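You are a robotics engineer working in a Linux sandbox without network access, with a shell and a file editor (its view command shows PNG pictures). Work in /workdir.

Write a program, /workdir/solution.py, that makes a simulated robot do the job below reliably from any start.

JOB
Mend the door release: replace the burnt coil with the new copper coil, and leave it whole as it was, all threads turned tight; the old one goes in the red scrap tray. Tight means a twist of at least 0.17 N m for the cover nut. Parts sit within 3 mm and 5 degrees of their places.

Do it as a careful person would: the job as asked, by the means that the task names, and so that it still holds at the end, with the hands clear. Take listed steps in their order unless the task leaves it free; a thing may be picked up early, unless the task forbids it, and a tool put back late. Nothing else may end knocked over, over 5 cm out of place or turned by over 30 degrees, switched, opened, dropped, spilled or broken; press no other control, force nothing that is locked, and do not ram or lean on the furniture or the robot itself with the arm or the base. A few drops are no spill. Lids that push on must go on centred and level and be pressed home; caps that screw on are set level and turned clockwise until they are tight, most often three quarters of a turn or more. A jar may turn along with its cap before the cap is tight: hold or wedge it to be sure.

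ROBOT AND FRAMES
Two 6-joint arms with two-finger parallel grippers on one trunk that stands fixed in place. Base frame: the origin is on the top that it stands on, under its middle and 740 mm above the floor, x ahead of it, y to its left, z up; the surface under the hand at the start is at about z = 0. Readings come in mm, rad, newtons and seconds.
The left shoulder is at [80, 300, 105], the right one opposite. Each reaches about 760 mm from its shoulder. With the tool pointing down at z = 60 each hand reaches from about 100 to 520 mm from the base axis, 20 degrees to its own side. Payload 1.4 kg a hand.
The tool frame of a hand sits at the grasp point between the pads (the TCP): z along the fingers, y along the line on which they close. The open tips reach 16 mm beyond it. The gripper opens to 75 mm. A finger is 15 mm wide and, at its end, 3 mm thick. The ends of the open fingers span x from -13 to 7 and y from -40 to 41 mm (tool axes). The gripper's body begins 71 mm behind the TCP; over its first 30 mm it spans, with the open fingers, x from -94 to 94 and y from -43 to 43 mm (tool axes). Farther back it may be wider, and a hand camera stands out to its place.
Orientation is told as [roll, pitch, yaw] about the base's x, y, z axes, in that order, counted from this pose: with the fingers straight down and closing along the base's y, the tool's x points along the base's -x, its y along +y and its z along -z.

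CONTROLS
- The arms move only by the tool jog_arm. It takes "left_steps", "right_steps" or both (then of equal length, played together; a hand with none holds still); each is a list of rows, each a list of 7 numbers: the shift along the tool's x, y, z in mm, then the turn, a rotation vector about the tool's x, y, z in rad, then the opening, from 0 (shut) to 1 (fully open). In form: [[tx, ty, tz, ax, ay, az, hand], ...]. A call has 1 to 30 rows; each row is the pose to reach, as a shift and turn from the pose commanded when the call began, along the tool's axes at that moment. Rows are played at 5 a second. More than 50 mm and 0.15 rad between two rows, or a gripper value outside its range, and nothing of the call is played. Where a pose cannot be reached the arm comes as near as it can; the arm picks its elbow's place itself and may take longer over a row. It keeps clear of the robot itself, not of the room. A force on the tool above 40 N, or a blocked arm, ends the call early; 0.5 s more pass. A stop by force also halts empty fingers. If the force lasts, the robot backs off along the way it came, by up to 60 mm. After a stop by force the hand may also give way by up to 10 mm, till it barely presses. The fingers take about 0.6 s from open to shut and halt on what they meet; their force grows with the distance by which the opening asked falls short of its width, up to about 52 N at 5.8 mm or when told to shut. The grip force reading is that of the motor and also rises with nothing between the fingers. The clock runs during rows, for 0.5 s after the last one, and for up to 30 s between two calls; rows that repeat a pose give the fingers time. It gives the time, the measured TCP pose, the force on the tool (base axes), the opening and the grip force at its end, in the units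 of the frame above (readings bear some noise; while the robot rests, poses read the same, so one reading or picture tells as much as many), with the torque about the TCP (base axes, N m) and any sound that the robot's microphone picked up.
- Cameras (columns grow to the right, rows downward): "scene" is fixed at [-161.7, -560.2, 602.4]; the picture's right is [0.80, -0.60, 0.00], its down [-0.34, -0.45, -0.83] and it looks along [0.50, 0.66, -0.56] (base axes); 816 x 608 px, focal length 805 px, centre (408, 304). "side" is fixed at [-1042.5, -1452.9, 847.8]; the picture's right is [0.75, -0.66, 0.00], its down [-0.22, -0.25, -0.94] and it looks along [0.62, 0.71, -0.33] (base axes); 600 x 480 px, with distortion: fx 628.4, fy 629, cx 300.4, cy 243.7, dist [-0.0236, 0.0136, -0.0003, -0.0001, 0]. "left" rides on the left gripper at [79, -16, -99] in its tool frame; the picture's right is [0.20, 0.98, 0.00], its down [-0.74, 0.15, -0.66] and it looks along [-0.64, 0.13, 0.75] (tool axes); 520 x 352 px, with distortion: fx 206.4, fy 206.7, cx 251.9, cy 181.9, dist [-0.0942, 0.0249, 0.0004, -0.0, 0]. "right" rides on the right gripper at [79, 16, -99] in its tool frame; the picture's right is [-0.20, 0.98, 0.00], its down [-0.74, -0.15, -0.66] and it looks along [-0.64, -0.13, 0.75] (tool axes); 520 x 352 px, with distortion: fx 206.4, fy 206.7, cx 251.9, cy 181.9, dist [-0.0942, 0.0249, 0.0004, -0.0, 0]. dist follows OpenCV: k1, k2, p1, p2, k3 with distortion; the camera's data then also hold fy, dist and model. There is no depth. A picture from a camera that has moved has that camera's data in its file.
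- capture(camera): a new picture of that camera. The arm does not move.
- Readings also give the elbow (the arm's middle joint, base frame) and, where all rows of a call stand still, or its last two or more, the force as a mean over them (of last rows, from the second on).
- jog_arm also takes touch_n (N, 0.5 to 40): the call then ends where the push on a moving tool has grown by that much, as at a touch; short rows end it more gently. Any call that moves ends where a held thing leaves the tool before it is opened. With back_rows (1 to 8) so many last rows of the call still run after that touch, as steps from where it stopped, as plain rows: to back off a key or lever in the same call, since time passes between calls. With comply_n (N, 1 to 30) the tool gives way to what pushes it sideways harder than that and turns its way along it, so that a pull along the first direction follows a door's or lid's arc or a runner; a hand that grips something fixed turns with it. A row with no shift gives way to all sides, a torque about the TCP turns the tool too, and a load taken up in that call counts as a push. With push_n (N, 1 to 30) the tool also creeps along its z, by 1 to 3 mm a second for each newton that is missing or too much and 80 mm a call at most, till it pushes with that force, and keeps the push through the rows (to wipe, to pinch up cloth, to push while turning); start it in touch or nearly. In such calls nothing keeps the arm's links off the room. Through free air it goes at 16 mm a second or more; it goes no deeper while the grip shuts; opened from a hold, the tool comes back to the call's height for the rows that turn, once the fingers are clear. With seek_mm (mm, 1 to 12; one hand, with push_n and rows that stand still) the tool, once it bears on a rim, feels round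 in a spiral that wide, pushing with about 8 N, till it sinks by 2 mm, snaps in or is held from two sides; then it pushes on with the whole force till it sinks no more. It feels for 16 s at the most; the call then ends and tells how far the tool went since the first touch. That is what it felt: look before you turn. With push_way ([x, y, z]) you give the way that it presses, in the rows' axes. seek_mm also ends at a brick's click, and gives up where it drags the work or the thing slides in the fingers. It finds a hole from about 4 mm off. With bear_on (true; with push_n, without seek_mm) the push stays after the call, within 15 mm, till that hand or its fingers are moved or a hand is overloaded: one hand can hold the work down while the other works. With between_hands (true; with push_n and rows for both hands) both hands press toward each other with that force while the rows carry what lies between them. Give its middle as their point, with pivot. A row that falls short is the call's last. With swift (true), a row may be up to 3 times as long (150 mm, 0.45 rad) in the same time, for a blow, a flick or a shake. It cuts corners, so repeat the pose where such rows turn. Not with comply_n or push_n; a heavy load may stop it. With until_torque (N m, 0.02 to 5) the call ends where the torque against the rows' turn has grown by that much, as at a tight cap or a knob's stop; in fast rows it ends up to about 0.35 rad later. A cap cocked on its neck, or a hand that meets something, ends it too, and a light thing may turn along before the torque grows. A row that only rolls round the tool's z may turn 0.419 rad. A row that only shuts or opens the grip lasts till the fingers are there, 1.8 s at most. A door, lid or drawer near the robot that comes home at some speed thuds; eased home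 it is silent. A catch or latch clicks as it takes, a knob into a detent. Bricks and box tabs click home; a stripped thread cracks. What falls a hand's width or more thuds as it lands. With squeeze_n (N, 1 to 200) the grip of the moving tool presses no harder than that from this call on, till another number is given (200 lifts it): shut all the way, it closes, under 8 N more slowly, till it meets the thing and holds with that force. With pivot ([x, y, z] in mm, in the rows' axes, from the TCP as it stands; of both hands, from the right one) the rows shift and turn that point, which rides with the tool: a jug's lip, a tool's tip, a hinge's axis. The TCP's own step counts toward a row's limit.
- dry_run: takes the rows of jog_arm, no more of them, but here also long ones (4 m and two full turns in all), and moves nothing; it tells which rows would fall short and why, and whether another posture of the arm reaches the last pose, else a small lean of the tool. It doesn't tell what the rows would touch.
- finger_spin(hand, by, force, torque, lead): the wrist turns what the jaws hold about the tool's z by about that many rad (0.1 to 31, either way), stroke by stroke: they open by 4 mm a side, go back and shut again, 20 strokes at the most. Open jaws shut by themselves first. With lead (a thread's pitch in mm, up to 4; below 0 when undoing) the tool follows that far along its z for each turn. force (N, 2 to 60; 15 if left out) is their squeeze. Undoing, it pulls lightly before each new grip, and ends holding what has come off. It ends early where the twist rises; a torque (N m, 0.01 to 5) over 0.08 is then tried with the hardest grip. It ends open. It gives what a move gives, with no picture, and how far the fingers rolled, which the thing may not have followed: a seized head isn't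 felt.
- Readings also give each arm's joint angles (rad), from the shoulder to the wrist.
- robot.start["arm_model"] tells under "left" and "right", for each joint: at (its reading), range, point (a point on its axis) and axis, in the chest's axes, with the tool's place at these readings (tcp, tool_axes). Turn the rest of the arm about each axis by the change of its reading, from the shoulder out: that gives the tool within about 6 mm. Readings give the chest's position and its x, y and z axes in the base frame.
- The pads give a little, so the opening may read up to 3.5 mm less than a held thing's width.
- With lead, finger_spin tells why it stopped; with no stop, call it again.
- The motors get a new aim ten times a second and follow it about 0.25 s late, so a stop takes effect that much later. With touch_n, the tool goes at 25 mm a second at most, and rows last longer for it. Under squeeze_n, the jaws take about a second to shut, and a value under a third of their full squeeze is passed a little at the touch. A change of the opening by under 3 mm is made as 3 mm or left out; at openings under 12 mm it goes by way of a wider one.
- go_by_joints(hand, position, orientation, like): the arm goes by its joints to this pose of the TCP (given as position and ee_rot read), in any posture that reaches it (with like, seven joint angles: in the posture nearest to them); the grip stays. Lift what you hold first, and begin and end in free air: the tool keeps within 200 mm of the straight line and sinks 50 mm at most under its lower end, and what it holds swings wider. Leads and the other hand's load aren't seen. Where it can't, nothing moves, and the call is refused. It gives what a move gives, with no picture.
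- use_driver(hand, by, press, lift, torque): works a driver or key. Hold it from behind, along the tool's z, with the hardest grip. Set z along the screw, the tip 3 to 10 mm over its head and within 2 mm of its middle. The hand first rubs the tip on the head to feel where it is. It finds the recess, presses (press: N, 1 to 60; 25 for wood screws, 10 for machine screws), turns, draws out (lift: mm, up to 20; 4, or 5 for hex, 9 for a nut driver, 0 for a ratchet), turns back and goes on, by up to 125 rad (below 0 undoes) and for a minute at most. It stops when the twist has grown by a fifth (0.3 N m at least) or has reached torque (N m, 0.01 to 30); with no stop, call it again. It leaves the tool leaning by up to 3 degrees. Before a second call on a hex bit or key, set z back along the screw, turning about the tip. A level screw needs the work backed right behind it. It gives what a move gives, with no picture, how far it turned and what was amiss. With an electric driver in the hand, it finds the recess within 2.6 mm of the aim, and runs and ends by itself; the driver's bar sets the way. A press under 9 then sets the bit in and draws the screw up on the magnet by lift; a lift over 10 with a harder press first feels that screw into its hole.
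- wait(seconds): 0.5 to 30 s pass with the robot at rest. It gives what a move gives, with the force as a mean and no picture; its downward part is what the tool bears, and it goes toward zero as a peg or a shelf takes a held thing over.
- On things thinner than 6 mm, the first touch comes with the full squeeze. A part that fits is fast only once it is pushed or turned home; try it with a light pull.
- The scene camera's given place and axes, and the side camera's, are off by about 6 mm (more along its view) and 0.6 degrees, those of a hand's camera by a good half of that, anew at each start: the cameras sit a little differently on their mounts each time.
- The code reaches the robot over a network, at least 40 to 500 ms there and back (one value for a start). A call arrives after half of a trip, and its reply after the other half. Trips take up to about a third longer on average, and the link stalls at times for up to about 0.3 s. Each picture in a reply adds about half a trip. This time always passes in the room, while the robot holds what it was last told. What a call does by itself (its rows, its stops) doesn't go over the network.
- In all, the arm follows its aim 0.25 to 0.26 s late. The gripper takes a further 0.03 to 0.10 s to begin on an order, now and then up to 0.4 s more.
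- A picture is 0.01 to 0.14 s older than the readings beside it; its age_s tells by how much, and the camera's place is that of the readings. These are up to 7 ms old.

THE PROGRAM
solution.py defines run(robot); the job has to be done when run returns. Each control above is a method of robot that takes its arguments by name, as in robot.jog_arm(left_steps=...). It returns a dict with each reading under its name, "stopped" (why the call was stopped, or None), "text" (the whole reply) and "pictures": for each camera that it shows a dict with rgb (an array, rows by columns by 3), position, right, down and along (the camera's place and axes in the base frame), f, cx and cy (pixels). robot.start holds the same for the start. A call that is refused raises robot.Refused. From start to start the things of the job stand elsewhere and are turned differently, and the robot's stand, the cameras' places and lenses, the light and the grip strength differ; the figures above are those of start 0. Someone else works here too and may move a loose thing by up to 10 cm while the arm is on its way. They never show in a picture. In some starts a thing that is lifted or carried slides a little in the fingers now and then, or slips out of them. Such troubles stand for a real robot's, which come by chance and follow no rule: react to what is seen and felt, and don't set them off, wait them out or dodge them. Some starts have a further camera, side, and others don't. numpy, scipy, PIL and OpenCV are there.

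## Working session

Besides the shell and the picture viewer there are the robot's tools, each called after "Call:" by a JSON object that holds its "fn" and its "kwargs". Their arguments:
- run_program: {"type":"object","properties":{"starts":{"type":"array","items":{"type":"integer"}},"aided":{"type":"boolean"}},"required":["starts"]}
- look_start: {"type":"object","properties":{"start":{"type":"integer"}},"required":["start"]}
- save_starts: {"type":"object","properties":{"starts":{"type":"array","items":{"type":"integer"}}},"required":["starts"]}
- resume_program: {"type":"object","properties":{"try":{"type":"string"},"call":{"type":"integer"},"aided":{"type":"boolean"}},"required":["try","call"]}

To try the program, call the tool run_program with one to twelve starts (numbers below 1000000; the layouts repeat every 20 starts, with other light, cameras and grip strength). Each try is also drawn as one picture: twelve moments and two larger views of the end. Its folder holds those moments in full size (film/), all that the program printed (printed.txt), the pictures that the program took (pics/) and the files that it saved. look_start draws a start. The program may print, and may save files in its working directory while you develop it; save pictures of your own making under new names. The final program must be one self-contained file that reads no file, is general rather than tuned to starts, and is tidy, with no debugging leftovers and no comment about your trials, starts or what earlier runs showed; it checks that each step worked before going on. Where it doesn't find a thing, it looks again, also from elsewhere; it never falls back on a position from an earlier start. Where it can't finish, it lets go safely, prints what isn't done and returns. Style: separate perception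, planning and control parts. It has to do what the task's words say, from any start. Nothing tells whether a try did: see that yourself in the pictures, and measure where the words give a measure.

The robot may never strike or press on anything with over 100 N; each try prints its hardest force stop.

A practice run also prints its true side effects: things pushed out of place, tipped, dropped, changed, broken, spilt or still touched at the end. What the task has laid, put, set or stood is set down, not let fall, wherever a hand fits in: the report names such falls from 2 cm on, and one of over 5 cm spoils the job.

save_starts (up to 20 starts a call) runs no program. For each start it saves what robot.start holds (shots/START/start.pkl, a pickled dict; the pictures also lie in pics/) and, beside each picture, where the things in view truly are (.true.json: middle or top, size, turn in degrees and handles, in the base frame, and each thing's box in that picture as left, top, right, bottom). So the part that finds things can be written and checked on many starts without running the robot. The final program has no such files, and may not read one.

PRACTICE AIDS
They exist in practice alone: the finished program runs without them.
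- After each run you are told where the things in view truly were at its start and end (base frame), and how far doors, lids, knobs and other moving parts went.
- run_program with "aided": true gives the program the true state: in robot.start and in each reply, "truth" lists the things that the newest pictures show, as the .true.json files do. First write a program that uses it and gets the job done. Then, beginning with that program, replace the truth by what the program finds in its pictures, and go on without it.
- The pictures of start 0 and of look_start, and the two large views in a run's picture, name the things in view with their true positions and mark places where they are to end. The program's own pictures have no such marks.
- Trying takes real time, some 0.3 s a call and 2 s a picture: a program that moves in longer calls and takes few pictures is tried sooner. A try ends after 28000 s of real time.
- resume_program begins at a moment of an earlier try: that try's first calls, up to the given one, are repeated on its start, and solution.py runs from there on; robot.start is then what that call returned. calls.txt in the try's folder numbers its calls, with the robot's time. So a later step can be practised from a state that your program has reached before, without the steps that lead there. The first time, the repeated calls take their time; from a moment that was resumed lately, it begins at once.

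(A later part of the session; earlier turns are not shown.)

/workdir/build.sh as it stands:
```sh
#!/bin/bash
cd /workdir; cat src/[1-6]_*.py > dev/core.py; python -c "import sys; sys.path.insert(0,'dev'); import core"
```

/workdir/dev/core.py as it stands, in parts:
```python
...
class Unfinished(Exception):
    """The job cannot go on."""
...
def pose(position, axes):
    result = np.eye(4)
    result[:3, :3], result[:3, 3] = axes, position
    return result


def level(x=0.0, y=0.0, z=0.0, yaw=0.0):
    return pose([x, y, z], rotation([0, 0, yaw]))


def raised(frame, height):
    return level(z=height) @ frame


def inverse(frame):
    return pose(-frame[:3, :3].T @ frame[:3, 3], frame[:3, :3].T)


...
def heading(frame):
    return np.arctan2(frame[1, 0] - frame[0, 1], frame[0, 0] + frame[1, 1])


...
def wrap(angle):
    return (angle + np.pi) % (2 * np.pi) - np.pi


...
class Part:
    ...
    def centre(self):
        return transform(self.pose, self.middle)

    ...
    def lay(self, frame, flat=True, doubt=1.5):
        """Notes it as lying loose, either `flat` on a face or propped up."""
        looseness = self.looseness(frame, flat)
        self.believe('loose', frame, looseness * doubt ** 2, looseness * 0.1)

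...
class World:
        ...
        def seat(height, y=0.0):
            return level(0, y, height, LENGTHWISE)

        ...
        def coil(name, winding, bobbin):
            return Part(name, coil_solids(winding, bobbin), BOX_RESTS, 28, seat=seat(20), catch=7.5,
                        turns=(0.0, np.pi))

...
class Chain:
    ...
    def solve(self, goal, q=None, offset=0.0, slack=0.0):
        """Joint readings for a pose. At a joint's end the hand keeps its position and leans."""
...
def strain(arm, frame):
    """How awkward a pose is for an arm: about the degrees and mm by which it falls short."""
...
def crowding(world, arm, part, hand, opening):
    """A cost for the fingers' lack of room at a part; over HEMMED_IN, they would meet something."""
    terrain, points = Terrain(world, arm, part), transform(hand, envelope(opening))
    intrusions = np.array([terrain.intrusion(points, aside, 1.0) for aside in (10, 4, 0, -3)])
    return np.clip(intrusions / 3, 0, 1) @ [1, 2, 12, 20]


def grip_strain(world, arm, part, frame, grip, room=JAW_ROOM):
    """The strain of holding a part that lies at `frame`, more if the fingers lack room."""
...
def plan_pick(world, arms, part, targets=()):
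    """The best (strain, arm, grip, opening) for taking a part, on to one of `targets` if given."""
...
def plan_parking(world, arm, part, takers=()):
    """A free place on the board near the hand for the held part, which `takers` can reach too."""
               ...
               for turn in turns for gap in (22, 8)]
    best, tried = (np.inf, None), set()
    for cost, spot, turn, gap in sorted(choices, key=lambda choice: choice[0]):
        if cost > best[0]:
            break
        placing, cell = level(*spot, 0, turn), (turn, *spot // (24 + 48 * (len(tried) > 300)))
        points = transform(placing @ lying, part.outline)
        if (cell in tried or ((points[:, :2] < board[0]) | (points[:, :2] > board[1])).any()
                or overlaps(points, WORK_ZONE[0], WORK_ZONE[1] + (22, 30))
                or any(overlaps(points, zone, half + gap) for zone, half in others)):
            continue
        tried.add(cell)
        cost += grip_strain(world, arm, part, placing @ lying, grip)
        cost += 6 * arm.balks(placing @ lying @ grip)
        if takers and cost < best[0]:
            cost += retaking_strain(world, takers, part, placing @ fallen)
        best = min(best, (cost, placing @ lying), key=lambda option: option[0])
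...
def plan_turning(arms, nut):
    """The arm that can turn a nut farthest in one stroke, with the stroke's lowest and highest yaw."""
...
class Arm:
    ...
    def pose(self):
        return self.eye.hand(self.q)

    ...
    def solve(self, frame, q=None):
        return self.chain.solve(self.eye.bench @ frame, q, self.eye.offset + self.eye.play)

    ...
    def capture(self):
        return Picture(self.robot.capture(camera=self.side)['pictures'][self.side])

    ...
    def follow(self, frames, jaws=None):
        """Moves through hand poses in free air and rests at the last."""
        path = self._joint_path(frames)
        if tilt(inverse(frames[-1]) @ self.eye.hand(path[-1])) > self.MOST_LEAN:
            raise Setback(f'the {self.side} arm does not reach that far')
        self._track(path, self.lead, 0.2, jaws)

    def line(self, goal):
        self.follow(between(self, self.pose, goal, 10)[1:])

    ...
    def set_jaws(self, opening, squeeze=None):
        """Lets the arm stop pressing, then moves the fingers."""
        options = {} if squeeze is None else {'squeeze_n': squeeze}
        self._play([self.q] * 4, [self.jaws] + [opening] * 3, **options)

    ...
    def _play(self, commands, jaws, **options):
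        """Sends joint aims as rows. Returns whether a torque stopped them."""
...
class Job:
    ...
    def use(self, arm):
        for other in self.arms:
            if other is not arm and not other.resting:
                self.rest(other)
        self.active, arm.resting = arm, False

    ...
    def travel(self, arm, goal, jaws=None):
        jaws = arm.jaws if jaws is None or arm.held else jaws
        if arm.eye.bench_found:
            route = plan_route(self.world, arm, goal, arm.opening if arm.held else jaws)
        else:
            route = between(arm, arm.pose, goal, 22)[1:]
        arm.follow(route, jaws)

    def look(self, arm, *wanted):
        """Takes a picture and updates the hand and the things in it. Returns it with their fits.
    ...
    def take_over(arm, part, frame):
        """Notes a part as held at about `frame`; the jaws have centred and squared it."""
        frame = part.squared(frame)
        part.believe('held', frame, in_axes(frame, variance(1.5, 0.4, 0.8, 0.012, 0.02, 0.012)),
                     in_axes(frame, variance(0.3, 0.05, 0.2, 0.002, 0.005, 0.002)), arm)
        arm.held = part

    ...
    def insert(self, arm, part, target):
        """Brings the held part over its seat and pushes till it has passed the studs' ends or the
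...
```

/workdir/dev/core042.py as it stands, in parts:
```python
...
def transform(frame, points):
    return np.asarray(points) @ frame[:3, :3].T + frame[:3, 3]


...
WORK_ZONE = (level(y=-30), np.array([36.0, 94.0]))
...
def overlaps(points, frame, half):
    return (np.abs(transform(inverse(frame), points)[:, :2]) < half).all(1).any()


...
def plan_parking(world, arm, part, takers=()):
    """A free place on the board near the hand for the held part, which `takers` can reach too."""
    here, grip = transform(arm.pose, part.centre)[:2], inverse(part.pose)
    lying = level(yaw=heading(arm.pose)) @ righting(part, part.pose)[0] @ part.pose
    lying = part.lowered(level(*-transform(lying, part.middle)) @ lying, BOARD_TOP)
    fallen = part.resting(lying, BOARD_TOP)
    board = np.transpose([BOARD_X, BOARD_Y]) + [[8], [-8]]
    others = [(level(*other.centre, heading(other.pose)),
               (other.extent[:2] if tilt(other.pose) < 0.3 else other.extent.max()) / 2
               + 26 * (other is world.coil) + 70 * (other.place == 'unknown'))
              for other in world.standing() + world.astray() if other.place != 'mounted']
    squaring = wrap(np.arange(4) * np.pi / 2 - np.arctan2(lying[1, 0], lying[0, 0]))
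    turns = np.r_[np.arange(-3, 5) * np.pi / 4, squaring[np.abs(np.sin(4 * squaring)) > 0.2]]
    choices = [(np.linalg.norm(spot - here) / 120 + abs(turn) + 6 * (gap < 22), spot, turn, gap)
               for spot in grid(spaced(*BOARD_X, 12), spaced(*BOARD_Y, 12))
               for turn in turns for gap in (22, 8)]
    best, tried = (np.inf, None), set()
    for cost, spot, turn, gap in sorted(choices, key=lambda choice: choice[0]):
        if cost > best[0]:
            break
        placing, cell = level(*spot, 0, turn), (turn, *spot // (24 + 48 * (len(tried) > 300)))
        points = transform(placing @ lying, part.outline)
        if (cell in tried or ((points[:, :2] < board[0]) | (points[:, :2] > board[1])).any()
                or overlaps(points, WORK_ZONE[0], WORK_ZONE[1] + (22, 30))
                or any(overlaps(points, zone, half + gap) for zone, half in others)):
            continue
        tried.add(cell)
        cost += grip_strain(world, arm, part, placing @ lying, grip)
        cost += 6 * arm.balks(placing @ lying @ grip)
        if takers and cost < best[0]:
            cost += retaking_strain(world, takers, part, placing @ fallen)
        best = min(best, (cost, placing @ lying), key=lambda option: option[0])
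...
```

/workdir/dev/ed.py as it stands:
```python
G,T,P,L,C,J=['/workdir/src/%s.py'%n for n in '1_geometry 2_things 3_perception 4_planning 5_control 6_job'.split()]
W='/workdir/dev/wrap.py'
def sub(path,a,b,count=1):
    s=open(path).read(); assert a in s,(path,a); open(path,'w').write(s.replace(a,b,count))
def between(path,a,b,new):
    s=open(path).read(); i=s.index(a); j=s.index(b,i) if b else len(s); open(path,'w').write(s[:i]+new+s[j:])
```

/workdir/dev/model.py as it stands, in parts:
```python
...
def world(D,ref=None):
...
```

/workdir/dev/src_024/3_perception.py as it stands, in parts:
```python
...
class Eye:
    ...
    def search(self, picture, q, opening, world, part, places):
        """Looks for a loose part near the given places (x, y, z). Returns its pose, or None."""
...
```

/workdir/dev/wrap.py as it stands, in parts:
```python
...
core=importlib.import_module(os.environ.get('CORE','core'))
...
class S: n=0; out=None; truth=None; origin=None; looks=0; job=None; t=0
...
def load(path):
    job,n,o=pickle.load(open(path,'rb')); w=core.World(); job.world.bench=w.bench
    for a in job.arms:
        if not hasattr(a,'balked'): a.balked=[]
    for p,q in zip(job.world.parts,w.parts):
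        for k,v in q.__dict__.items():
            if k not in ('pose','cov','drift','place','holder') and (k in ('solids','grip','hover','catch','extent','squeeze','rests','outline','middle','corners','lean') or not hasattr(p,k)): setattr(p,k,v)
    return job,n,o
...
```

```bash
cd /workdir && cat > dev/t92.py <<'E'
# offline: where the parts get parked
import sys,glob,pickle,os,re; import numpy as np
sys.path.insert(0,'/workdir/dev'); import wrap,core
from core import level,inverse,heading
seen=set()
for f in sorted(glob.glob('runs/03[127]_*/ck_04.pkl')+glob.glob('runs/029_*/ck_04.pkl'))[::-1]:
    n=int(re.search(r'start(\d+)',f)[1])%20
    if n in seen: continue
    seen.add(n); job,_,o=wrap.load(f); w=job.world; txt='%2d o(%3d %3d) coil(%3d %3d)'%(n,*o[:2],*w.coil.centre[:2])
    for a in job.arms: a.resting=a is not job.active
    for k,p in zip('ABcb',w.nuts+[w.cover,w.bar]):
        if p.is_round:
            arm,lo,hi=core.plan_turning(job.arms,p); H=level(*p.seat[:3,3]+[0,0,p.grip+14],hi); g=level(z=p.grip)
        else:
            c,arm,g,op=core.plan_pick(w,job.arms,p); H=core.raised(p.pose@g,40)
        for a in job.arms: a.resting=a is not arm
        arm.q=arm.solve(H); job.take_over(arm,p,inverse(g))
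        T=core.plan_parking(w,arm,p); s=core.grip_strain(w,arm,p,T,g)
        arm.held=None; p.lay(T); txt+=' | %s %s(%4d %4d) %4.0f s%.1f'%(k,arm.side[0],*T[:2,3],np.degrees(heading(T@g)),s)
    c=[core.plan_pick(w,job.arms,p,[p.seat@level(yaw=t) for t in p.turns])[0] for p in (w.coil,w.bar,w.cover,*w.nuts)]
    print(txt,'| fetch',np.round(c,1),flush=True)
E
python3 dev/t92.py | sort -n; sed 's/WORK_ZONE\[1\] + (22, 30)/WORK_ZONE[1] + (22, 70)/' dev/core.py > dev/coreB.py; echo; CORE=coreB python3 - <<'E' | sort -n
import sys; sys.path.insert(0,'/workdir/dev'); import coreB; sys.modules['core']=coreB
exec(open('dev/t92.py').read())
E
```

```text
 1 o(235  60) coil( 71 268) | A l(   1  114)   70 s0.2 | B l(  83  -28)   60 s0.2 | c l(  95   78)  -90 s0.1 | b l( -68   -4)  -90 s0.0 | fetch [0.1 0.1 0.2 0.1 0.1]
 2 o(235 110) coil( 41 272) | A l(   1  114)   75 s0.1 | B l(  83  -28)   65 s0.2 | c l(  95   78)  -90 s0.1 | b l( -68   -4)  -90 s0.0 | fetch [0.2 0.1 0.2 0.1 0.1]
 3 o(285  10) coil(116 191) | A l(   1  114)   68 s0.2 | B l(  83  -28)   62 s0.2 | c l( 107   66)  -90 s0.1 | b l( -68   -4)  -90 s0.0 | fetch [6.1 0.1 0.2 0.1 0.2]
 4 o(285  60) coil(117 152) | A l(   1  114)   76 s0.2 | B l(  83  -28)   68 s0.2 | c l( -68  149)  -90 s0.1 | b l( -68   -4)  -90 s0.0 | fetch [6.1 0.1 0.2 0.1 0.1]
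 5 o(335  10) coil(117 183) | A l(   1  114)   72 s0.2 | B l(  83  -28)   62 s0.2 | c l( 107   66)  -90 s0.1 | b l( -68   -4)  -90 s0.0 | fetch [6.1 0.2 0.2 0.1 1. ]
 7 o(285 -40) coil(-20 271) | A r( -79   31)  165 s0.2 | B r( -79  -28)  160 s0.2 | c r(  95    7)   90 s0.1 | b r( -68  114)   90 s0.0 | fetch [0.6 0.2 0.2 0.2 0.1]
 8 o(285  60) coil(-34 307) | A l(   1  114)   75 s0.2 | B l(  83  -28)   68 s0.2 | c l(  95   78)  -90 s0.1 | b l( -68   -4)  -90 s0.0 | fetch [0.2 0.1 0.2 0.1 0.1]
 9 o(335 -40) coil(105 267) | A r( -79   31)  158 s0.2 | B r( -79  -28)  151 s0.2 | c r(  95   -4)   90 s0.1 | b r( -68  114)   90 s0.1 | fetch [6.5 0.2 0.2 0.2 0.1]
10 o(335 110) coil(112 152) | A l(   1  114)   86 s0.2 | B l(  83  -28)   77 s0.2 | c l( -68  149)  -90 s0.1 | b l( -68   -4)  -90 s0.1 | fetch [6.7 0.2 0.2 0.1 0.1]
11 o(285  60) coil( 43 306) | A l(   1  114)   77 s0.2 | B l(  83  -28)   67 s0.2 | c l(  95   78)  -90 s0.1 | b l( -68   -4)  -90 s0.1 | fetch [0.2 0.1 0.2 0.1 0.1]
12 o(235 -90) coil( 21 271) | A r(   1  114)  174 s0.2 | B r( -79  -28)  166 s0.2 | c r(  95    7)   90 s0.1 | b r( -68   54)   90 s0.0 | fetch [0.5 0.1 0.1 0.1 0.1]
13 o(335 -90) coil(117  78) | A r( -79   31)  157 s0.2 | B r( -79  -28)  148 s0.2 | c r(  95  -51)   90 s0.1 | b r( -68  114)   90 s0.0 | fetch [5.  0.2 0.2 0.2 0.1]
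14 o(335  10) coil( 47 259) | A l(   1  114)   74 s0.2 | B r( -79  -28)  163 s0.2 | c r(  95  -51)   90 s0.1 | b r( -68   54)   90 s0.0 | fetch [0.6 0.3 0.3 0.5 0.2]
15 o(285  60) coil( 58 291) | A l(   1  114)   76 s0.2 | B l(  83  -28)   69 s0.2 | c l(  95   78)  -90 s0.1 | b l( -68   -4)  -90 s0.1 | fetch [0.2 0.2 0.2 0.1 0.1]
16 o(335  10) coil(110 111) | A l(   1  114)   74 s0.2 | B r( -79  -28)  163 s0.2 | c r(  95  -51)   90 s0.1 | b r( -68   54)   90 s0.0 | fetch [6.5 0.3 0.3 0.5 0.2]
17 o(335  60) coil( 42 326) | A l(   1  114)   81 s0.2 | B l(  83  -28)   71 s0.2 | c l(  95   78)  -90 s0.1 | b l( -68   -4)  -90 s0.1 | fetch [0.2 0.2 0.2 0.1 0.6]
18 o(285  60) coil(-31 232) | A l(   1  114)   76 s0.2 | B l(  83  -28)   68 s0.2 | c l(  95   78)  -90 s0.1 | b l( -68   -4)  -90 s0.1 | fetch [0.1 0.1 0.2 0.1 0.1]
19 o(335  10) coil( -8 302) | A l(   1  114)   74 s0.2 | B r( -79  -28)  160 s0.2 | c r(  95  -75)   90 s0.1 | b l(  71   42)  -90 s0.1 | fetch [0.2 0.3 0.7 0.1 0.6]

 1 o(235  60) coil( 71 268) | A l(  83   31)   70 s0.2 | B l(  83  -28)   60 s0.2 | c l( 107  125)  -90 s0.1 | b l( -68   -4)  -90 s0.0 | fetch [0.1 0.1 0.2 0.1 0.1]
 2 o(235 110) coil( 41 272) | A l(  83   31)   75 s0.2 | B l(  83  -28)   65 s0.2 | c l(  95  125)  -90 s0.1 | b l( -68   -4)  -90 s0.0 | fetch [0.2 0.1 0.2 0.1 0.1]
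 3 o(285  10) coil(116 191) | A l(  83   31)   68 s0.2 | B l(  83  -28)   62 s0.2 | c l(  -9  196)  -90 s0.1 | b l( -68   -4)  -90 s0.0 | fetch [6.1 0.1 0.2 0.1 0.2]
 4 o(285  60) coil(117 152) | A l(  83   31)   76 s0.2 | B l(  83  -28)   68 s0.2 | c l(   1  196)  -90 s0.1 | b l( -68   -4)  -90 s0.0 | fetch [6.1 0.1 0.2 0.1 0.1]
 5 o(335  10) coil(117 183) | A l(  83   31)   72 s0.2 | B l(  83  -28)   62 s0.2 | c l(   1  196)  -90 s0.1 | b l( -68   -4)  -90 s0.0 | fetch [6.1 0.2 0.2 0.1 0.7]
 7 o(285 -40) coil(-20 271) | A r( -79   31)  165 s0.2 | B r( -79  -28)  160 s0.2 | c r(  95    7)   90 s0.1 | b r( -68  114)   90 s0.0 | fetch [0.6 0.2 0.2 0.2 0.1]
 8 o(285  60) coil(-34 307) | A l(  83   31)   75 s0.2 | B l(  83  -28)   68 s0.2 | c l(  95  125)  -90 s0.1 | b l( -68   -4)  -90 s0.0 | fetch [0.2 0.1 0.2 0.1 0.1]
 9 o(335 -40) coil(105 267) | A r( -79   31)  158 s0.2 | B r( -79  -28)  151 s0.2 | c r(  95   -4)   90 s0.1 | b r( -68  114)   90 s0.1 | fetch [6.5 0.2 0.2 0.2 0.1]
10 o(335 110) coil(112 152) | A l(  83   31)   86 s0.2 | B l(  83  -28)   77 s0.2 | c l(  -9  196)  -90 s0.1 | b l( -68   -4)  -90 s0.1 | fetch [6.7 0.2 0.3 0.1 0.1]
11 o(285  60) coil( 43 306) | A l(  83   31)   77 s0.2 | B l(  83  -28)   67 s0.2 | c l(  95  125)  -90 s0.1 | b l( -68   -4)  -90 s0.1 | fetch [0.2 0.1 0.2 0.1 0.1]
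12 o(235 -90) coil( 21 271) | A r( -79   -4)  174 s0.2 | B r( -79  -63)  166 s0.2 | c r(  95    7)   90 s0.1 | b r( -68   78)   90 s0.0 | fetch [0.5 0.1 0.1 0.1 0.1]
13 o(335 -90) coil(117  78) | A r( -79   31)  157 s0.2 | B r( -79  -28)  148 s0.2 | c r(  95  -51)   90 s0.1 | b r( -68  114)   90 s0.0 | fetch [5.  0.2 0.2 0.2 0.1]
14 o(335  10) coil( 47 259) | A l(  83   31)   74 s0.2 | B r( -79  -28)  163 s0.2 | c r(  95  -75)   90 s0.1 | b r( -68   54)   90 s0.0 | fetch [0.6 0.3 0.3 0.6 0.2]
15 o(285  60) coil( 58 291) | A l(  83   31)   76 s0.2 | B l(  83  -28)   69 s0.2 | c l(  95  125)  -90 s0.1 | b l( -68   -4)  -90 s0.1 | fetch [0.2 0.2 0.2 0.1 0.1]
16 o(335  10) coil(110 111) | A l(  83   19)   74 s0.2 | B r( -79  -28)  163 s0.2 | c r(  95  -87)   90 s0.1 | b r( -68   54)   90 s0.0 | fetch [6.5 0.3 0.3 0.6 0.2]
17 o(335  60) coil( 42 326) | A l(  83   31)   81 s0.2 | B l(  83  -28)   71 s0.2 | c l(  95  125)  -90 s0.1 | b l( -68   -4)  -90 s0.1 | fetch [0.2 0.2 0.2 0.1 0.3]
18 o(285  60) coil(-31 232) | A l(  83   31)   76 s0.2 | B l(  83  -28)   68 s0.2 | c l(  95  125)  -90 s0.1 | b l( -68   -4)  -90 s0.1 | fetch [0.1 0.1 0.2 0.1 0.1]
19 o(335  10) coil( -8 302) | A l(  83   31)   74 s0.2 | B r( -79  -28)  160 s0.2 | c r(  95  -75)   90 s0.1 | b l( -68   54)  -90 s0.1 | fetch [0.2 0.3 0.7 0.2 0.6]
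```

```bash
cd /workdir && cat > dev/sink2.py <<'E'
import sys,time; sys.path.insert(0,'/workdir/dev')
import wrap,numpy as np
from wrap import core,S
from core import level
PLAN={(285,60,-34):[(1,114),(83,-28)],(285,60,43):[(83,31),(83,-28)],(285,60,58):[(-45,114),(83,31)],
      (335,60,42):[(-79,31),(-79,-28)],(335,10,-8):[(45,114),(-79,-28)],(335,10,47):[(1,150),(-79,31)]}
def cycles(job,robot):
    w=job.world; arm=job.arms[0]; job.use(arm); rng=np.random.default_rng(5); t0=time.time()
    key=min(PLAN,key=lambda k:np.linalg.norm(np.subtract(k,[*S.origin[:2],w.coil.centre[0]]))); spots=PLAN[key]
    print('spots',spots); out=open('hops.txt','w')
    def truth(nut):
        for cam in ('scene',arm.side):
            robot.capture(camera=cam)
            for t in S.truth:
                c=np.array(t['centre'])-S.origin
                if t['name']=='cover nut' and np.linalg.norm(c[:2]-nut.pose[:2,3])<14: return (*c.astype(int).tolist(),int(t['yaw']))
    def base(*places):
        return min(np.radians([70,-90,-60,90,0,30,-30]),key=lambda y:sum(core.strain(arm,level(*p,28,y+d))+core.crowding(w,arm,nut,level(*p,27.5,y+d),44) for p in places for d in (-.3,.3)))
    def move(nut,spot,turn):
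        here=nut.pose[:2,3]; y=base(here,spot); far=np.linalg.norm(spot-here)>20
        job.travel(arm,level(*here,27.5,y-turn/2),44); job.look(arm); here=nut.pose[:2,3]
        arm.line(level(*here,27.5,y-turn/2)); arm.line(level(*here,27,y-turn/2)); arm.set_jaws(0,28)
        if not 19<arm.opening<25: raise core.Unfinished('bad grip %s'%arm.opening)
        h=105 if far else 32
        arm.follow([level(*here,z,y-turn/2) for z in np.linspace(30,h,1+far*4)]+[level(*(here+(spot-here)*s),h,y+turn*(s-.5)) for s in np.linspace(0,1,3+far*7+int(abs(turn)/.12))]+[level(*spot,z,y+turn/2) for z in np.linspace(h,25,2+far*5)])
        arm.set_jaws(40); nut.lay(level(*spot,8),doubt=3); job.travel(arm,arm.pose); job.look(arm)
    top=level(0,0,84,np.radians(0))
    if np.linalg.norm(np.subtract(spots[0],w.nuts[1].pose[:2,3]))<40: order=[1,0]
    else: order=[0,1]
    yaws=[63,63,66,60]+list(range(57,24,-4))+list(range(69,131,4))
    for k,target in enumerate(yaws):
        if time.time()-t0>4200: break
        for i in order:
            nut=w.nuts[i]; spot=np.array(spots[i],float)
            for _ in range(5):
                t=truth(nut); turn=core.wrap(np.radians(target-t[3])) if t else 0
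                if t and abs(turn)<0.04 and np.linalg.norm(t[:2]-spot)<5: break
                move(nut,spot,np.clip(turn,-.7,.7))
        job.travel(arm,core.raised(top,45),0); last=[truth(n) for n in w.nuts]
        arm.line(top); lead=arm.chain.solve(arm.command,arm.q,slack=.4)-arm.q; q0=arm.q.copy()
        for _ in range(5):
            Q=[]
            for p in range(20):
                d=rng.uniform(12,26); n=int(rng.integers(2,4)); xy=rng.uniform(-3,3,2)
                Q+=[arm.solve(level(*xy,84-d*(j+1)/n,0),q0)+lead for j in range(n)]; Q+=[Q[-1],q0+lead,q0+lead]
            arm._play(Q,0)
        arm.line(core.raised(top,45)); now=[truth(n) for n in w.nuts]
        for a,b in zip(last,now): print(a,b,'HOP' if a!=b else '',file=out,flush=True)
        if any(b and b[2]<14 for b in now): print('SUNK',last,now); break
    print('configs',k+1)
def run(robot): wrap.run(robot,upto=6,after=cycles)
E
cat > solution.py <<'E'
import sys; sys.path.insert(0,'/workdir/dev')
from sink2 import run
E
python3 -c "
import sys; sys.path.insert(0,'dev'); import sink2"
```

```text
(no output)
```

Call:
{"fn": "run_program", "kwargs": {"starts": [328,331,335,337,339,334], "aided": true}}

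```text
start 328: the program ran to its end; ended at 764 s after 241 calls; force stops 0; side effects: none; picture: runs/046_start328/film.png
truly, at the start (base frame, mm): copper coil middle [250.0, 366.0, 22.0], turned 122.0 degrees; release cover middle [285.0, 60.0, 41.0], turned -90.0 degrees; cover nut middle [285.0, 92.0, 70.0], turned -90.0 degrees; cover nut middle [285.0, 28.0, 70.0], turned -90.0 degrees; red scrap tray middle [305.0, -215.0, 22.0], turned -90.0 degrees; yellow duster middle [567.0, -372.0, 21.0], its own corners [[652.0, -328.0, 1.0], [613.0, -416.0, 1.0], [617.0, -401.0, 3.0], [511.0, -282.0, 1.0]], 22% lying open; orange t-shirt middle [567.0, 483.0, 44.0], its own corners (two of the hem, then the upper outer ends) [[473.0, 475.0, 4.0], [577.0, 502.0, 2.0], [486.0, 354.0, 12.0], [498.0, 542.0, 1.0]], the middle of its top edge [677.0, 451.0, 4.0], 12% lying open; release leaflet middle [575.0, 77.0, 133.0], turned -93.0 degrees; repair board middle [305.0, 50.0, 8.0], turned -90.0 degrees; release body middle [285.0, 30.0, 40.0], turned -90.0 degrees; controller kit board middle [520.0, 205.0, -186.0], turned -90.0 degrees; lock relay middle [595.0, 550.0, -171.0], turned -90.0 degrees
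truly, at the end (base frame, mm): copper coil middle [256.0, 368.0, 27.0], turned 122.0 degrees; coil retainer middle [288.0, 62.0, 56.0], turned -91.0 degrees; release cover middle [287.0, 62.0, 44.0], turned -91.0 degrees; cover nut middle [292.0, 180.0, 9.0], turned -16.0 degrees; cover nut middle [369.0, 35.0, 19.0], turned 63.0 degrees; red scrap tray top [305.0, -212.0, 13.0], turned -91.0 degrees; release body middle [287.0, 33.0, 43.0], turned -90.0 degrees; repair board middle [308.0, 53.0, 11.0], turned -91.0 degrees; red scrap tray middle [305.0, -212.0, 23.0], turned -91.0 degrees; release leaflet middle [575.0, 77.0, 133.0], turned -93.0 degrees; yellow duster middle [567.0, -372.0, 21.0], its own corners [[652.0, -328.0, 1.0], [613.0, -416.0, 1.0], [617.0, -401.0, 3.0], [511.0, -282.0, 1.0]], 22% lying open; controller kit board middle [520.0, 205.0, -186.0], turned -90.0 degrees
spots [(1, 114), (83, -28)]
SUNK [(2, 115, 16, 64), (82, -27, 16, 64)] [(4, 118, 9, -15), (83, -25, 19, 63)]
configs 1
OK calls 241 looks 42 t 763.2 real 1070

start 331: the program ran to its end; ended at 3511 s after 1088 calls; force stops 0; side effects: none; picture: runs/046_start331/film.png
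truly, at the start (base frame, mm): copper coil middle [329.0, 367.0, 22.0], turned 131.0 degrees; release cover middle [285.0, 60.0, 41.0], turned -90.0 degrees; cover nut middle [285.0, 92.0, 70.0], turned -90.0 degrees; cover nut middle [285.0, 28.0, 70.0], turned -90.0 degrees; red scrap tray top [305.0, -215.0, 12.0], turned -90.0 degrees; red scrap tray middle [305.0, -215.0, 22.0], turned -90.0 degrees; yellow duster middle [567.0, -372.0, 21.0], its own corners [[652.0, -328.0, 1.0], [613.0, -416.0, 1.0], [617.0, -401.0, 3.0], [511.0, -282.0, 1.0]], 22% lying open; orange t-shirt middle [567.0, 483.0, 44.0], its own corners (two of the hem, then the upper outer ends) [[473.0, 475.0, 4.0], [577.0, 502.0, 2.0], [486.0, 354.0, 12.0], [498.0, 542.0, 1.0]], the middle of its top edge [677.0, 451.0, 4.0], 12% lying open; repair board middle [305.0, 50.0, 8.0], turned -90.0 degrees; release leaflet middle [565.0, 34.0, 133.0], turned -90.0 degrees; release body middle [285.0, 30.0, 40.0], turned -90.0 degrees
truly, at the end (base frame, mm): copper coil middle [328.0, 365.0, 22.0], turned 131.0 degrees; coil retainer middle [285.0, 57.0, 53.0], turned -90.0 degrees; release cover middle [283.0, 56.0, 41.0], turned -90.0 degrees; cover nut middle [367.0, 88.0, 16.0], turned 82.0 degrees; cover nut middle [366.0, 29.0, 16.0], turned 82.0 degrees; red scrap tray top [304.0, -217.0, 12.0], turned -90.0 degrees; release body middle [284.0, 28.0, 40.0], turned -90.0 degrees; repair board middle [304.0, 48.0, 8.0], turned -90.0 degrees; red scrap tray middle [304.0, -217.0, 22.0], turned -90.0 degrees; release leaflet middle [565.0, 34.0, 133.0], turned -90.0 degrees; yellow duster middle [567.0, -372.0, 21.0], its own corners [[652.0, -328.0, 1.0], [613.0, -416.0, 1.0],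 [617.0, -401.0, 3.0], [511.0, -282.0, 1.0]], 22% lying open
spots [(83, 31), (83, -28)]
configs 18
OK calls 1088 looks 117 t 3510.8 real 5014

start 335: the program ran to its end; ended at 4503 s after 1365 calls; force stops 0; side effects: none; picture: runs/046_start335/film.png
truly, at the start (base frame, mm): copper coil middle [344.0, 352.0, 22.0], turned 146.0 degrees; release cover middle [285.0, 60.0, 41.0], turned -90.0 degrees; cover nut middle [285.0, 92.0, 70.0], turned -90.0 degrees; cover nut middle [285.0, 28.0, 70.0], turned -90.0 degrees; red scrap tray top [305.0, -215.0, 12.0], turned -90.0 degrees; red scrap tray middle [305.0, -215.0, 22.0], turned -90.0 degrees; yellow duster middle [567.0, -372.0, 21.0], its own corners [[652.0, -328.0, 1.0], [613.0, -416.0, 1.0], [617.0, -401.0, 3.0], [511.0, -282.0, 1.0]], 22% lying open; orange t-shirt middle [567.0, 483.0, 44.0], its own corners (two of the hem, then the upper outer ends) [[473.0, 475.0, 4.0], [577.0, 502.0, 2.0], [486.0, 354.0, 12.0], [498.0, 542.0, 1.0]], the middle of its top edge [677.0, 451.0, 4.0], 12% lying open; repair board middle [305.0, 50.0, 8.0], turned -90.0 degrees; release leaflet middle [564.0, 27.0, 133.0], turned -92.0 degrees; release body middle [285.0, 30.0, 40.0], turned -90.0 degrees
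truly, at the end (base frame, mm): copper coil middle [344.0, 351.0, 22.0], turned 146.0 degrees; coil retainer middle [285.0, 58.0, 53.0], turned -90.0 degrees; release cover middle [283.0, 57.0, 41.0], turned -90.0 degrees; cover nut middle [238.0, 170.0, 16.0], turned 100.0 degrees; cover nut middle [365.0, 89.0, 16.0], turned 100.0 degrees; red scrap tray top [305.0, -216.0, 12.0], turned -90.0 degrees; release body middle [284.0, 29.0, 40.0], turned -90.0 degrees; repair board middle [305.0, 49.0, 8.0], turned -90.0 degrees; red scrap tray middle [305.0, -216.0, 22.0], turned -90.0 degrees; release leaflet middle [564.0, 27.0, 133.0], turned -92.0 degrees; yellow duster middle [567.0, -372.0, 21.0], its own corners [[652.0, -328.0, 1.0], [613.0, -416.0, 1.0], [617.0, -401.0, 3.0], [511.0, -282.0, 1.0]], 22% lying open
spots [(-45, 114), (83, 31)]
configs 23
OK calls 1365 looks 144 t 4501.7 real 5061

start 337: the program ran to its end; ended at 3987 s after 1205 calls; force stops 0; side effects: none; picture: runs/046_start337/film.png
truly, at the start (base frame, mm): copper coil middle [377.0, 386.0, 22.0], turned 54.0 degrees; release cover middle [335.0, 60.0, 41.0], turned -90.0 degrees; cover nut middle [335.0, 92.0, 70.0], turned -90.0 degrees; cover nut middle [335.0, 28.0, 70.0], turned -90.0 degrees; red scrap tray top [355.0, -215.0, 12.0], turned -90.0 degrees; red scrap tray middle [355.0, -215.0, 22.0], turned -90.0 degrees; yellow duster middle [617.0, -372.0, 21.0], its own corners [[702.0, -328.0, 1.0], [663.0, -416.0, 1.0], [667.0, -401.0, 3.0], [561.0, -282.0, 1.0]], 22% lying open; repair board middle [355.0, 50.0, 8.0], turned -90.0 degrees; orange t-shirt middle [617.0, 483.0, 44.0], its own corners (two of the hem, then the upper outer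 ends) [[523.0, 475.0, 4.0], [627.0, 502.0, 2.0], [536.0, 354.0, 12.0], [548.0, 542.0, 1.0]], the middle of its top edge [727.0, 451.0, 4.0], 12% lying open; release leaflet middle [625.0, 82.0, 133.0], turned -92.0 degrees; release body middle [335.0, 30.0, 40.0], turned -90.0 degrees
truly, at the end (base frame, mm): copper coil middle [376.0, 385.0, 22.0], turned 54.0 degrees; release cover middle [334.0, 58.0, 41.0], turned -90.0 degrees; cover nut middle [254.0, 90.0, 16.0], turned 85.0 degrees; cover nut middle [254.0, 32.0, 16.0], turned 85.0 degrees; red scrap tray top [354.0, -216.0, 12.0], turned -90.0 degrees; release body middle [333.0, 29.0, 40.0], turned -90.0 degrees; repair board middle [354.0, 49.0, 8.0], turned -90.0 degrees; red scrap tray middle [354.0, -216.0, 22.0], turned -90.0 degrees; release leaflet middle [625.0, 82.0, 133.0], turned -92.0 degrees; yellow duster middle [617.0, -372.0, 21.0], its own corners [[702.0, -328.0, 1.0], [663.0, -416.0, 1.0], [667.0, -401.0, 3.0], [561.0, -282.0, 1.0]], 22% lying open
spots [(-79, 31), (-79, -28)]
configs 19
OK calls 1205 looks 133 t 3985.5 real 5123

start 339: the program ran to its end; ended at 846 s after 273 calls; force stops 0; side effects: none; picture: runs/046_start339/film.png
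truly, at the start (base frame, mm): copper coil middle [327.0, 312.0, 22.0], turned -102.0 degrees; release cover middle [335.0, 10.0, 41.0], turned -90.0 degrees; cover nut middle [335.0, 42.0, 70.0], turned -90.0 degrees; cover nut middle [335.0, -22.0, 70.0], turned -90.0 degrees; red scrap tray top [355.0, -265.0, 12.0], turned -90.0 degrees; red scrap tray middle [355.0, -265.0, 22.0], turned -90.0 degrees; orange t-shirt middle [617.0, 433.0, 44.0], its own corners (two of the hem, then the upper outer ends) [[523.0, 425.0, 4.0], [627.0, 452.0, 2.0], [536.0, 304.0, 12.0], [548.0, 492.0, 1.0]], the middle of its top edge [727.0, 401.0, 4.0], 12% lying open; yellow duster middle [617.0, -422.0, 21.0], its own corners [[702.0, -378.0, 1.0], [663.0, -466.0, 1.0], [667.0, -451.0, 3.0], [561.0, -332.0, 1.0]], 22% lying open; release body middle [335.0, -20.0, 40.0], turned -90.0 degrees; repair board middle [355.0, 0.0, 8.0], turned -90.0 degrees; release leaflet middle [622.0, -23.0, 133.0], turned -88.0 degrees
truly, at the end (base frame, mm): copper coil middle [327.0, 312.0, 22.0], turned -102.0 degrees; release cover middle [335.0, 9.0, 41.0], turned -91.0 degrees; cover nut middle [417.0, 57.0, 16.0], turned 21.0 degrees; cover nut middle [256.0, -20.0, 16.0], turned 64.0 degrees; red scrap tray top [355.0, -265.0, 12.0], turned -90.0 degrees; repair board middle [355.0, 0.0, 8.0], turned -90.0 degrees; release body middle [335.0, -20.0, 40.0], turned -90.0 degrees; red scrap tray middle [355.0, -265.0, 22.0], turned -90.0 degrees; release leaflet middle [622.0, -23.0, 133.0], turned -88.0 degrees; yellow duster middle [617.0, -422.0, 21.0], its own corners [[702.0, -378.0, 1.0], [663.0, -466.0, 1.0], [667.0, -451.0, 3.0], [561.0, -332.0, 1.0]], 22% lying open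; orange t-shirt middle [617.0, 433.0, 44.0], its own corners (two of the hem, then the upper outer ends) [[523.0, 425.0, 4.0], [627.0, 452.0, 2.0], [536.0, 304.0, 12.0], [548.0, 492.0, 1.0]], the middle of its top edge [727.0, 401.0, 4.0], 12% lying open
spots [(45, 114), (-79, -28)]
Traceback (most recent call last):
  File "/workdir/dev/wrap.py", line 180, in run
    if after: after(job,robot)
              ~~~~~^^^^^^^^^^^
  File "/workdir/dev/sink2.py", line 38, in cycles
    move(nut,spot,np.clip(turn,-.7,.7))
    ~~~~^^^^^^^^^^^^^^^^^^^^^^^^^^^^^^^
  File "/workdir/dev/sink2.py", line 23, in move
    if not 19<arm.opening<25: raise core.Unfinished('bad grip %s'%arm.opening)
                              ^^^^^^^^^^^^^^^^^^^^^^^^^^^^^^^^^^^^^^^^^^^^^^^^
core.Unfinished: bad grip 0.0
FAILED calls 273 looks 41 t 845.7 real 1164

start 334: the program ran to its end; ended at 1675 s after 492 calls; force stops 0; side effects: none; picture: runs/046_start334/film.png
truly, at the start (base frame, mm): copper coil middle [382.0, 268.0, 22.0], turned 47.0 degrees; release cover middle [335.0, 10.0, 41.0], turned -90.0 degrees; cover nut middle [335.0, 42.0, 70.0], turned -90.0 degrees; cover nut middle [335.0, -22.0, 70.0], turned -90.0 degrees; red scrap tray top [355.0, -265.0, 12.0], turned -90.0 degrees; red scrap tray middle [355.0, -265.0, 22.0], turned -90.0 degrees; yellow duster middle [617.0, -422.0, 21.0], its own corners [[702.0, -378.0, 1.0], [663.0, -466.0, 1.0], [667.0, -451.0, 3.0], [561.0, -332.0, 1.0]], 22% lying open; orange t-shirt middle [617.0, 433.0, 44.0], its own corners (two of the hem, then the upper outer ends) [[523.0, 425.0, 4.0], [627.0, 452.0, 2.0], [536.0, 304.0, 12.0], [548.0, 492.0, 1.0]], the middle of its top edge [727.0, 401.0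, 4.0], 12% lying open; release body middle [335.0, -20.0, 40.0], turned -90.0 degrees; repair board middle [355.0, 0.0, 8.0], turned -90.0 degrees; release leaflet middle [633.0, 21.0, 133.0], turned -90.0 degrees
truly, at the end (base frame, mm): copper coil middle [382.0, 268.0, 22.0], turned 47.0 degrees; release cover middle [335.0, 8.0, 41.0], turned -90.0 degrees; cover nut middle [405.0, 187.0, 16.0], turned 91.0 degrees; cover nut middle [255.0, 43.0, 16.0], turned 54.0 degrees; red scrap tray top [355.0, -265.0, 12.0], turned -90.0 degrees; repair board middle [355.0, 0.0, 8.0], turned -90.0 degrees; red scrap tray middle [355.0, -265.0, 22.0], turned -90.0 degrees; release body middle [334.0, -21.0, 40.0], turned -90.0 degrees; release leaflet middle [633.0, 21.0, 133.0], turned -90.0 degrees; yellow duster middle [617.0, -422.0, 21.0], its own corners [[702.0, -378.0, 1.0], [663.0, -466.0, 1.0], [667.0, -451.0, 3.0], [561.0, -332.0, 1.0]], 22% lying open; orange t-shirt middle [617.0, 433.0, 44.0], its own corners (two of the hem, then the upper outer ends) [[523.0, 425.0, 4.0], [627.0, 452.0, 2.0], [536.0, 304.0, 12.0], [548.0, 492.0, 1.0]], the middle of its top edge [727.0, 401.0, 4.0], 12% lying open
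spots [(1, 150), (-79, 31)]
Traceback (most recent call last):
  File "/workdir/dev/wrap.py", line 180, in run
    if after: after(job,robot)
              ~~~~~^^^^^^^^^^^
  File "/workdir/dev/sink2.py", line 38, in cycles
    move(nut,spot,np.clip(turn,-.7,.7))
    ~~~~^^^^^^^^^^^^^^^^^^^^^^^^^^^^^^^
  File "/workdir/dev/sink2.py", line 23, in move
    if not 19<arm.opening<25: raise core.Unfinished('bad grip %s'%arm.opening)
                              ^^^^^^^^^^^^^^^^^^^^^^^^^^^^^^^^^^^^^^^^^^^^^^^^
core.Unfinished: bad grip 0.0
FAILED calls 492 looks 66 t 1674.7 real 2160
```

```bash
cd /workdir && cp dev/core.py solution.py && for r in runs/046_*; do echo "== $r $(head -1 $r/printed.txt)"; python3 - $r <<'E'
import sys,re,ast
L=[re.findall(r'\(.*?\)|None',l) for l in open(sys.argv[1]+'/hops.txt')]
for i in (0,1):
    out=[]
    for a,b in L[i::2]:
        a,b=ast.literal_eval(a),ast.literal_eval(b)
        if not a or not b: out.append('?'); continue
        d=[y-x for x,y in zip(a,b)]
        out.append('%d'%a[3]+('' if not any(d) else str(d).replace(' ','')))
    print('  ',L[i][0] if len(L)>i else '',' '.join(out))
E
done
```

```text
== runs/046_start328 spots [(1, 114), (83, -28)]
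   (2, 115, 16, 64) 64[2,3,-7,-79]
   (82, -27, 16, 64) 64[1,2,3,-1]
== runs/046_start331 spots [(83, 31), (83, -28)]
   (85, 30, 16, 63) 63 63 66 60 58 53 49 46 42 37 33[-1,0,0,0] 29 25 68 73 77[-1,0,0,0] 81[0,0,0,1]
   (82, -28, 16, 63) 63 63 66[-1,-1,0,0] 61 57[0,-1,0,0] 52 50[0,-1,0,0] 45 41[-1,0,0,0] 36 33[0,-1,0,0] 30 24[-1,0,0,0] 69 72 77[0,-1,0,0] 82
== runs/046_start334 spots [(1, 150), (-79, 31)]
   (-3, 148, 16, 62) 62[0,0,0,-1] 61 67 61 57 53
   (-82, 32, 16, 62) 62 62 66[-1,0,0,0] 60 56 54
== runs/046_start335 spots [(-45, 114), (83, 31)]
   (-46, 115, 16, 63) 63 63 67 59 59 53 50 45 41 37 33 29 24 69 73[-1,0,0,0] 77 81 85 89 92 97 100[0,-1,0,0]
   (79, 32, 16, 63) 63 63 67 61 58 53 49 45 41 37 33 29 25 68[-1,0,0,0] 73 76 81 85 89 92 98 100
== runs/046_start337 spots [(-79, 31), (-79, -28)]
   (-79, 29, 16, 62) 62 62 66 60 57 53 51 46[-1,0,0,0] 43 37[-1,0,0,0] 35 29 26 69 72 77 80 85
   (-78, -27, 16, 63) 63 63 65 60[-1,0,0,0] 56 53 50 45 41 36 33 29 25[0,-1,0,0] 69 72 77 80 85
== runs/046_start339 spots [(45, 114), (-79, -28)]
   (44, 111, 16, 63) 63 63[1,1,0,-1]
   (-79, -30, 16, 64) 64 64
```

```bash
cd /workdir && PYTHONPATH=dev python3 - <<'E'
from ed import *
sub(L,'''    """A free place on the board near the hand for the held part, which `takers` can reach too."""
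    here, grip = transform(arm.pose, part.centre)[:2], inverse(part.pose)
''','''    """A free place on the board near the hand for the held part, which `takers` can reach too.

    Nuts go to either side of the release; other parts may also lie beyond its ends.
    """
    here, grip = transform(arm.pose, part.centre)[:2], inverse(part.pose)
    kept_clear = WORK_ZONE[1] + (22, np.inf if part in world.nuts else 30)
''')
sub(L,"overlaps(points, WORK_ZONE[0], WORK_ZONE[1] + (22, 30))","overlaps(points, WORK_ZONE[0], kept_clear)")
E
./build.sh; diff dev/core042.py dev/core.py; awk 'length>104' dev/core.py | wc -l; python3 dev/t92.py | sort -n
```

```text
1326c1326,1329
<     """A free place on the board near the hand for the held part, which `takers` can reach too."""
---
>     """A free place on the board near the hand for the held part, which `takers` can reach too.
> 
>     Nuts go to either side of the release; other parts may also lie beyond its ends.
>     """
1327a1331
>     kept_clear = WORK_ZONE[1] + (22, np.inf if part in world.nuts else 30)
1348c1352
<                 or overlaps(points, WORK_ZONE[0], WORK_ZONE[1] + (22, 30))
---
>                 or overlaps(points, WORK_ZONE[0], kept_clear)
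0
 1 o(235  60) coil( 71 268) | A l(  83   31)   70 s0.2 | B l(  83  -28)   60 s0.2 | c l(  -9  149)  -90 s0.1 | b l( -68   -4)  -90 s0.0 | fetch [0.1 0.1 0.2 0.1 0.1]
 2 o(235 110) coil( 41 272) | A l(  83   31)   75 s0.2 | B l(  83  -28)   65 s0.2 | c l( -21  149)  -90 s0.1 | b l( -68   -4)  -90 s0.0 | fetch [0.2 0.1 0.2 0.1 0.1]
 3 o(285  10) coil(116 191) | A l(  83   31)   68 s0.2 | B l(  83  -28)   62 s0.2 | c l(  -9  149)  -90 s0.1 | b l( -68   -4)  -90 s0.0 | fetch [6.1 0.1 0.2 0.1 0.2]
 4 o(285  60) coil(117 152) | A l(  83   31)   76 s0.2 | B l(  83  -28)   68 s0.2 | c l(   1  149)  -90 s0.1 | b l( -68   -4)  -90 s0.0 | fetch [6.1 0.1 0.2 0.1 0.1]
 5 o(335  10) coil(117 183) | A l(  83   31)   72 s0.2 | B l(  83  -28)   62 s0.2 | c l(   1  149)  -90 s0.1 | b l( -68   -4)  -90 s0.0 | fetch [6.1 0.2 0.2 0.1 0.7]
 7 o(285 -40) coil(-20 271) | A r( -79   31)  165 s0.2 | B r( -79  -28)  160 s0.2 | c r(  95    7)   90 s0.1 | b r( -68  114)   90 s0.0 | fetch [0.6 0.2 0.2 0.2 0.1]
 8 o(285  60) coil(-34 307) | A l(  83   31)   75 s0.2 | B l(  83  -28)   68 s0.2 | c l(   1  149)  -90 s0.1 | b l( -68   -4)  -90 s0.0 | fetch [0.2 0.1 0.2 0.1 0.1]
 9 o(335 -40) coil(105 267) | A r( -79   31)  158 s0.2 | B r( -79  -28)  151 s0.2 | c r(  95   -4)   90 s0.1 | b r( -68  114)   90 s0.1 | fetch [6.5 0.2 0.2 0.2 0.1]
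10 o(335 110) coil(112 152) | A l(  83   31)   86 s0.2 | B l(  83  -28)   77 s0.2 | c l(  -9  149)  -90 s0.1 | b l( -68   -4)  -90 s0.1 | fetch [6.7 0.2 0.2 0.1 0.1]
11 o(285  60) coil( 43 306) | A l(  83   31)   77 s0.2 | B l(  83  -28)   67 s0.2 | c l(   1  149)  -90 s0.1 | b l( -68   -4)  -90 s0.1 | fetch [0.2 0.1 0.2 0.1 0.1]
12 o(235 -90) coil( 21 271) | A r( -79   -4)  174 s0.2 | B r( -79  -63)  166 s0.2 | c r(  95    7)   90 s0.1 | b r( -68   78)   90 s0.0 | fetch [0.5 0.1 0.1 0.1 0.1]
13 o(335 -90) coil(117  78) | A r( -79   31)  157 s0.2 | B r( -79  -28)  148 s0.2 | c r(  95  -51)   90 s0.1 | b r( -68  114)   90 s0.0 | fetch [5.  0.2 0.2 0.2 0.1]
14 o(335  10) coil( 47 259) | A l(  83   31)   74 s0.2 | B r( -79  -28)  163 s0.2 | c r(  95  -75)   90 s0.1 | b r( -68   54)   90 s0.0 | fetch [0.6 0.3 0.3 0.6 0.2]
15 o(285  60) coil( 58 291) | A l(  83   31)   76 s0.2 | B l(  83  -28)   69 s0.2 | c l(   1  149)  -90 s0.1 | b l( -68   -4)  -90 s0.1 | fetch [0.2 0.2 0.2 0.1 0.1]
16 o(335  10) coil(110 111) | A l(  83   19)   74 s0.2 | B r( -79  -28)  163 s0.2 | c r(  95  -87)   90 s0.1 | b r( -68   54)   90 s0.0 | fetch [6.5 0.3 0.3 0.6 0.2]
17 o(335  60) coil( 42 326) | A l(  83   31)   81 s0.2 | B l(  83  -28)   71 s0.2 | c l(   1  149)  -90 s0.1 | b l( -68   -4)  -90 s0.1 | fetch [0.2 0.2 0.2 0.1 0.3]
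18 o(285  60) coil(-31 232) | A l(  83   31)   76 s0.2 | B l(  83  -28)   68 s0.2 | c l(  95  125)  -90 s0.1 | b l( -68   -4)  -90 s0.1 | fetch [0.1 0.1 0.2 0.1 0.1]
19 o(335  10) coil( -8 302) | A l(  83   31)   74 s0.2 | B r( -79  -28)  160 s0.2 | c r(  95  -75)   90 s0.1 | b l( -68   54)  -90 s0.1 | fetch [0.2 0.3 0.7 0.2 0.6]
```

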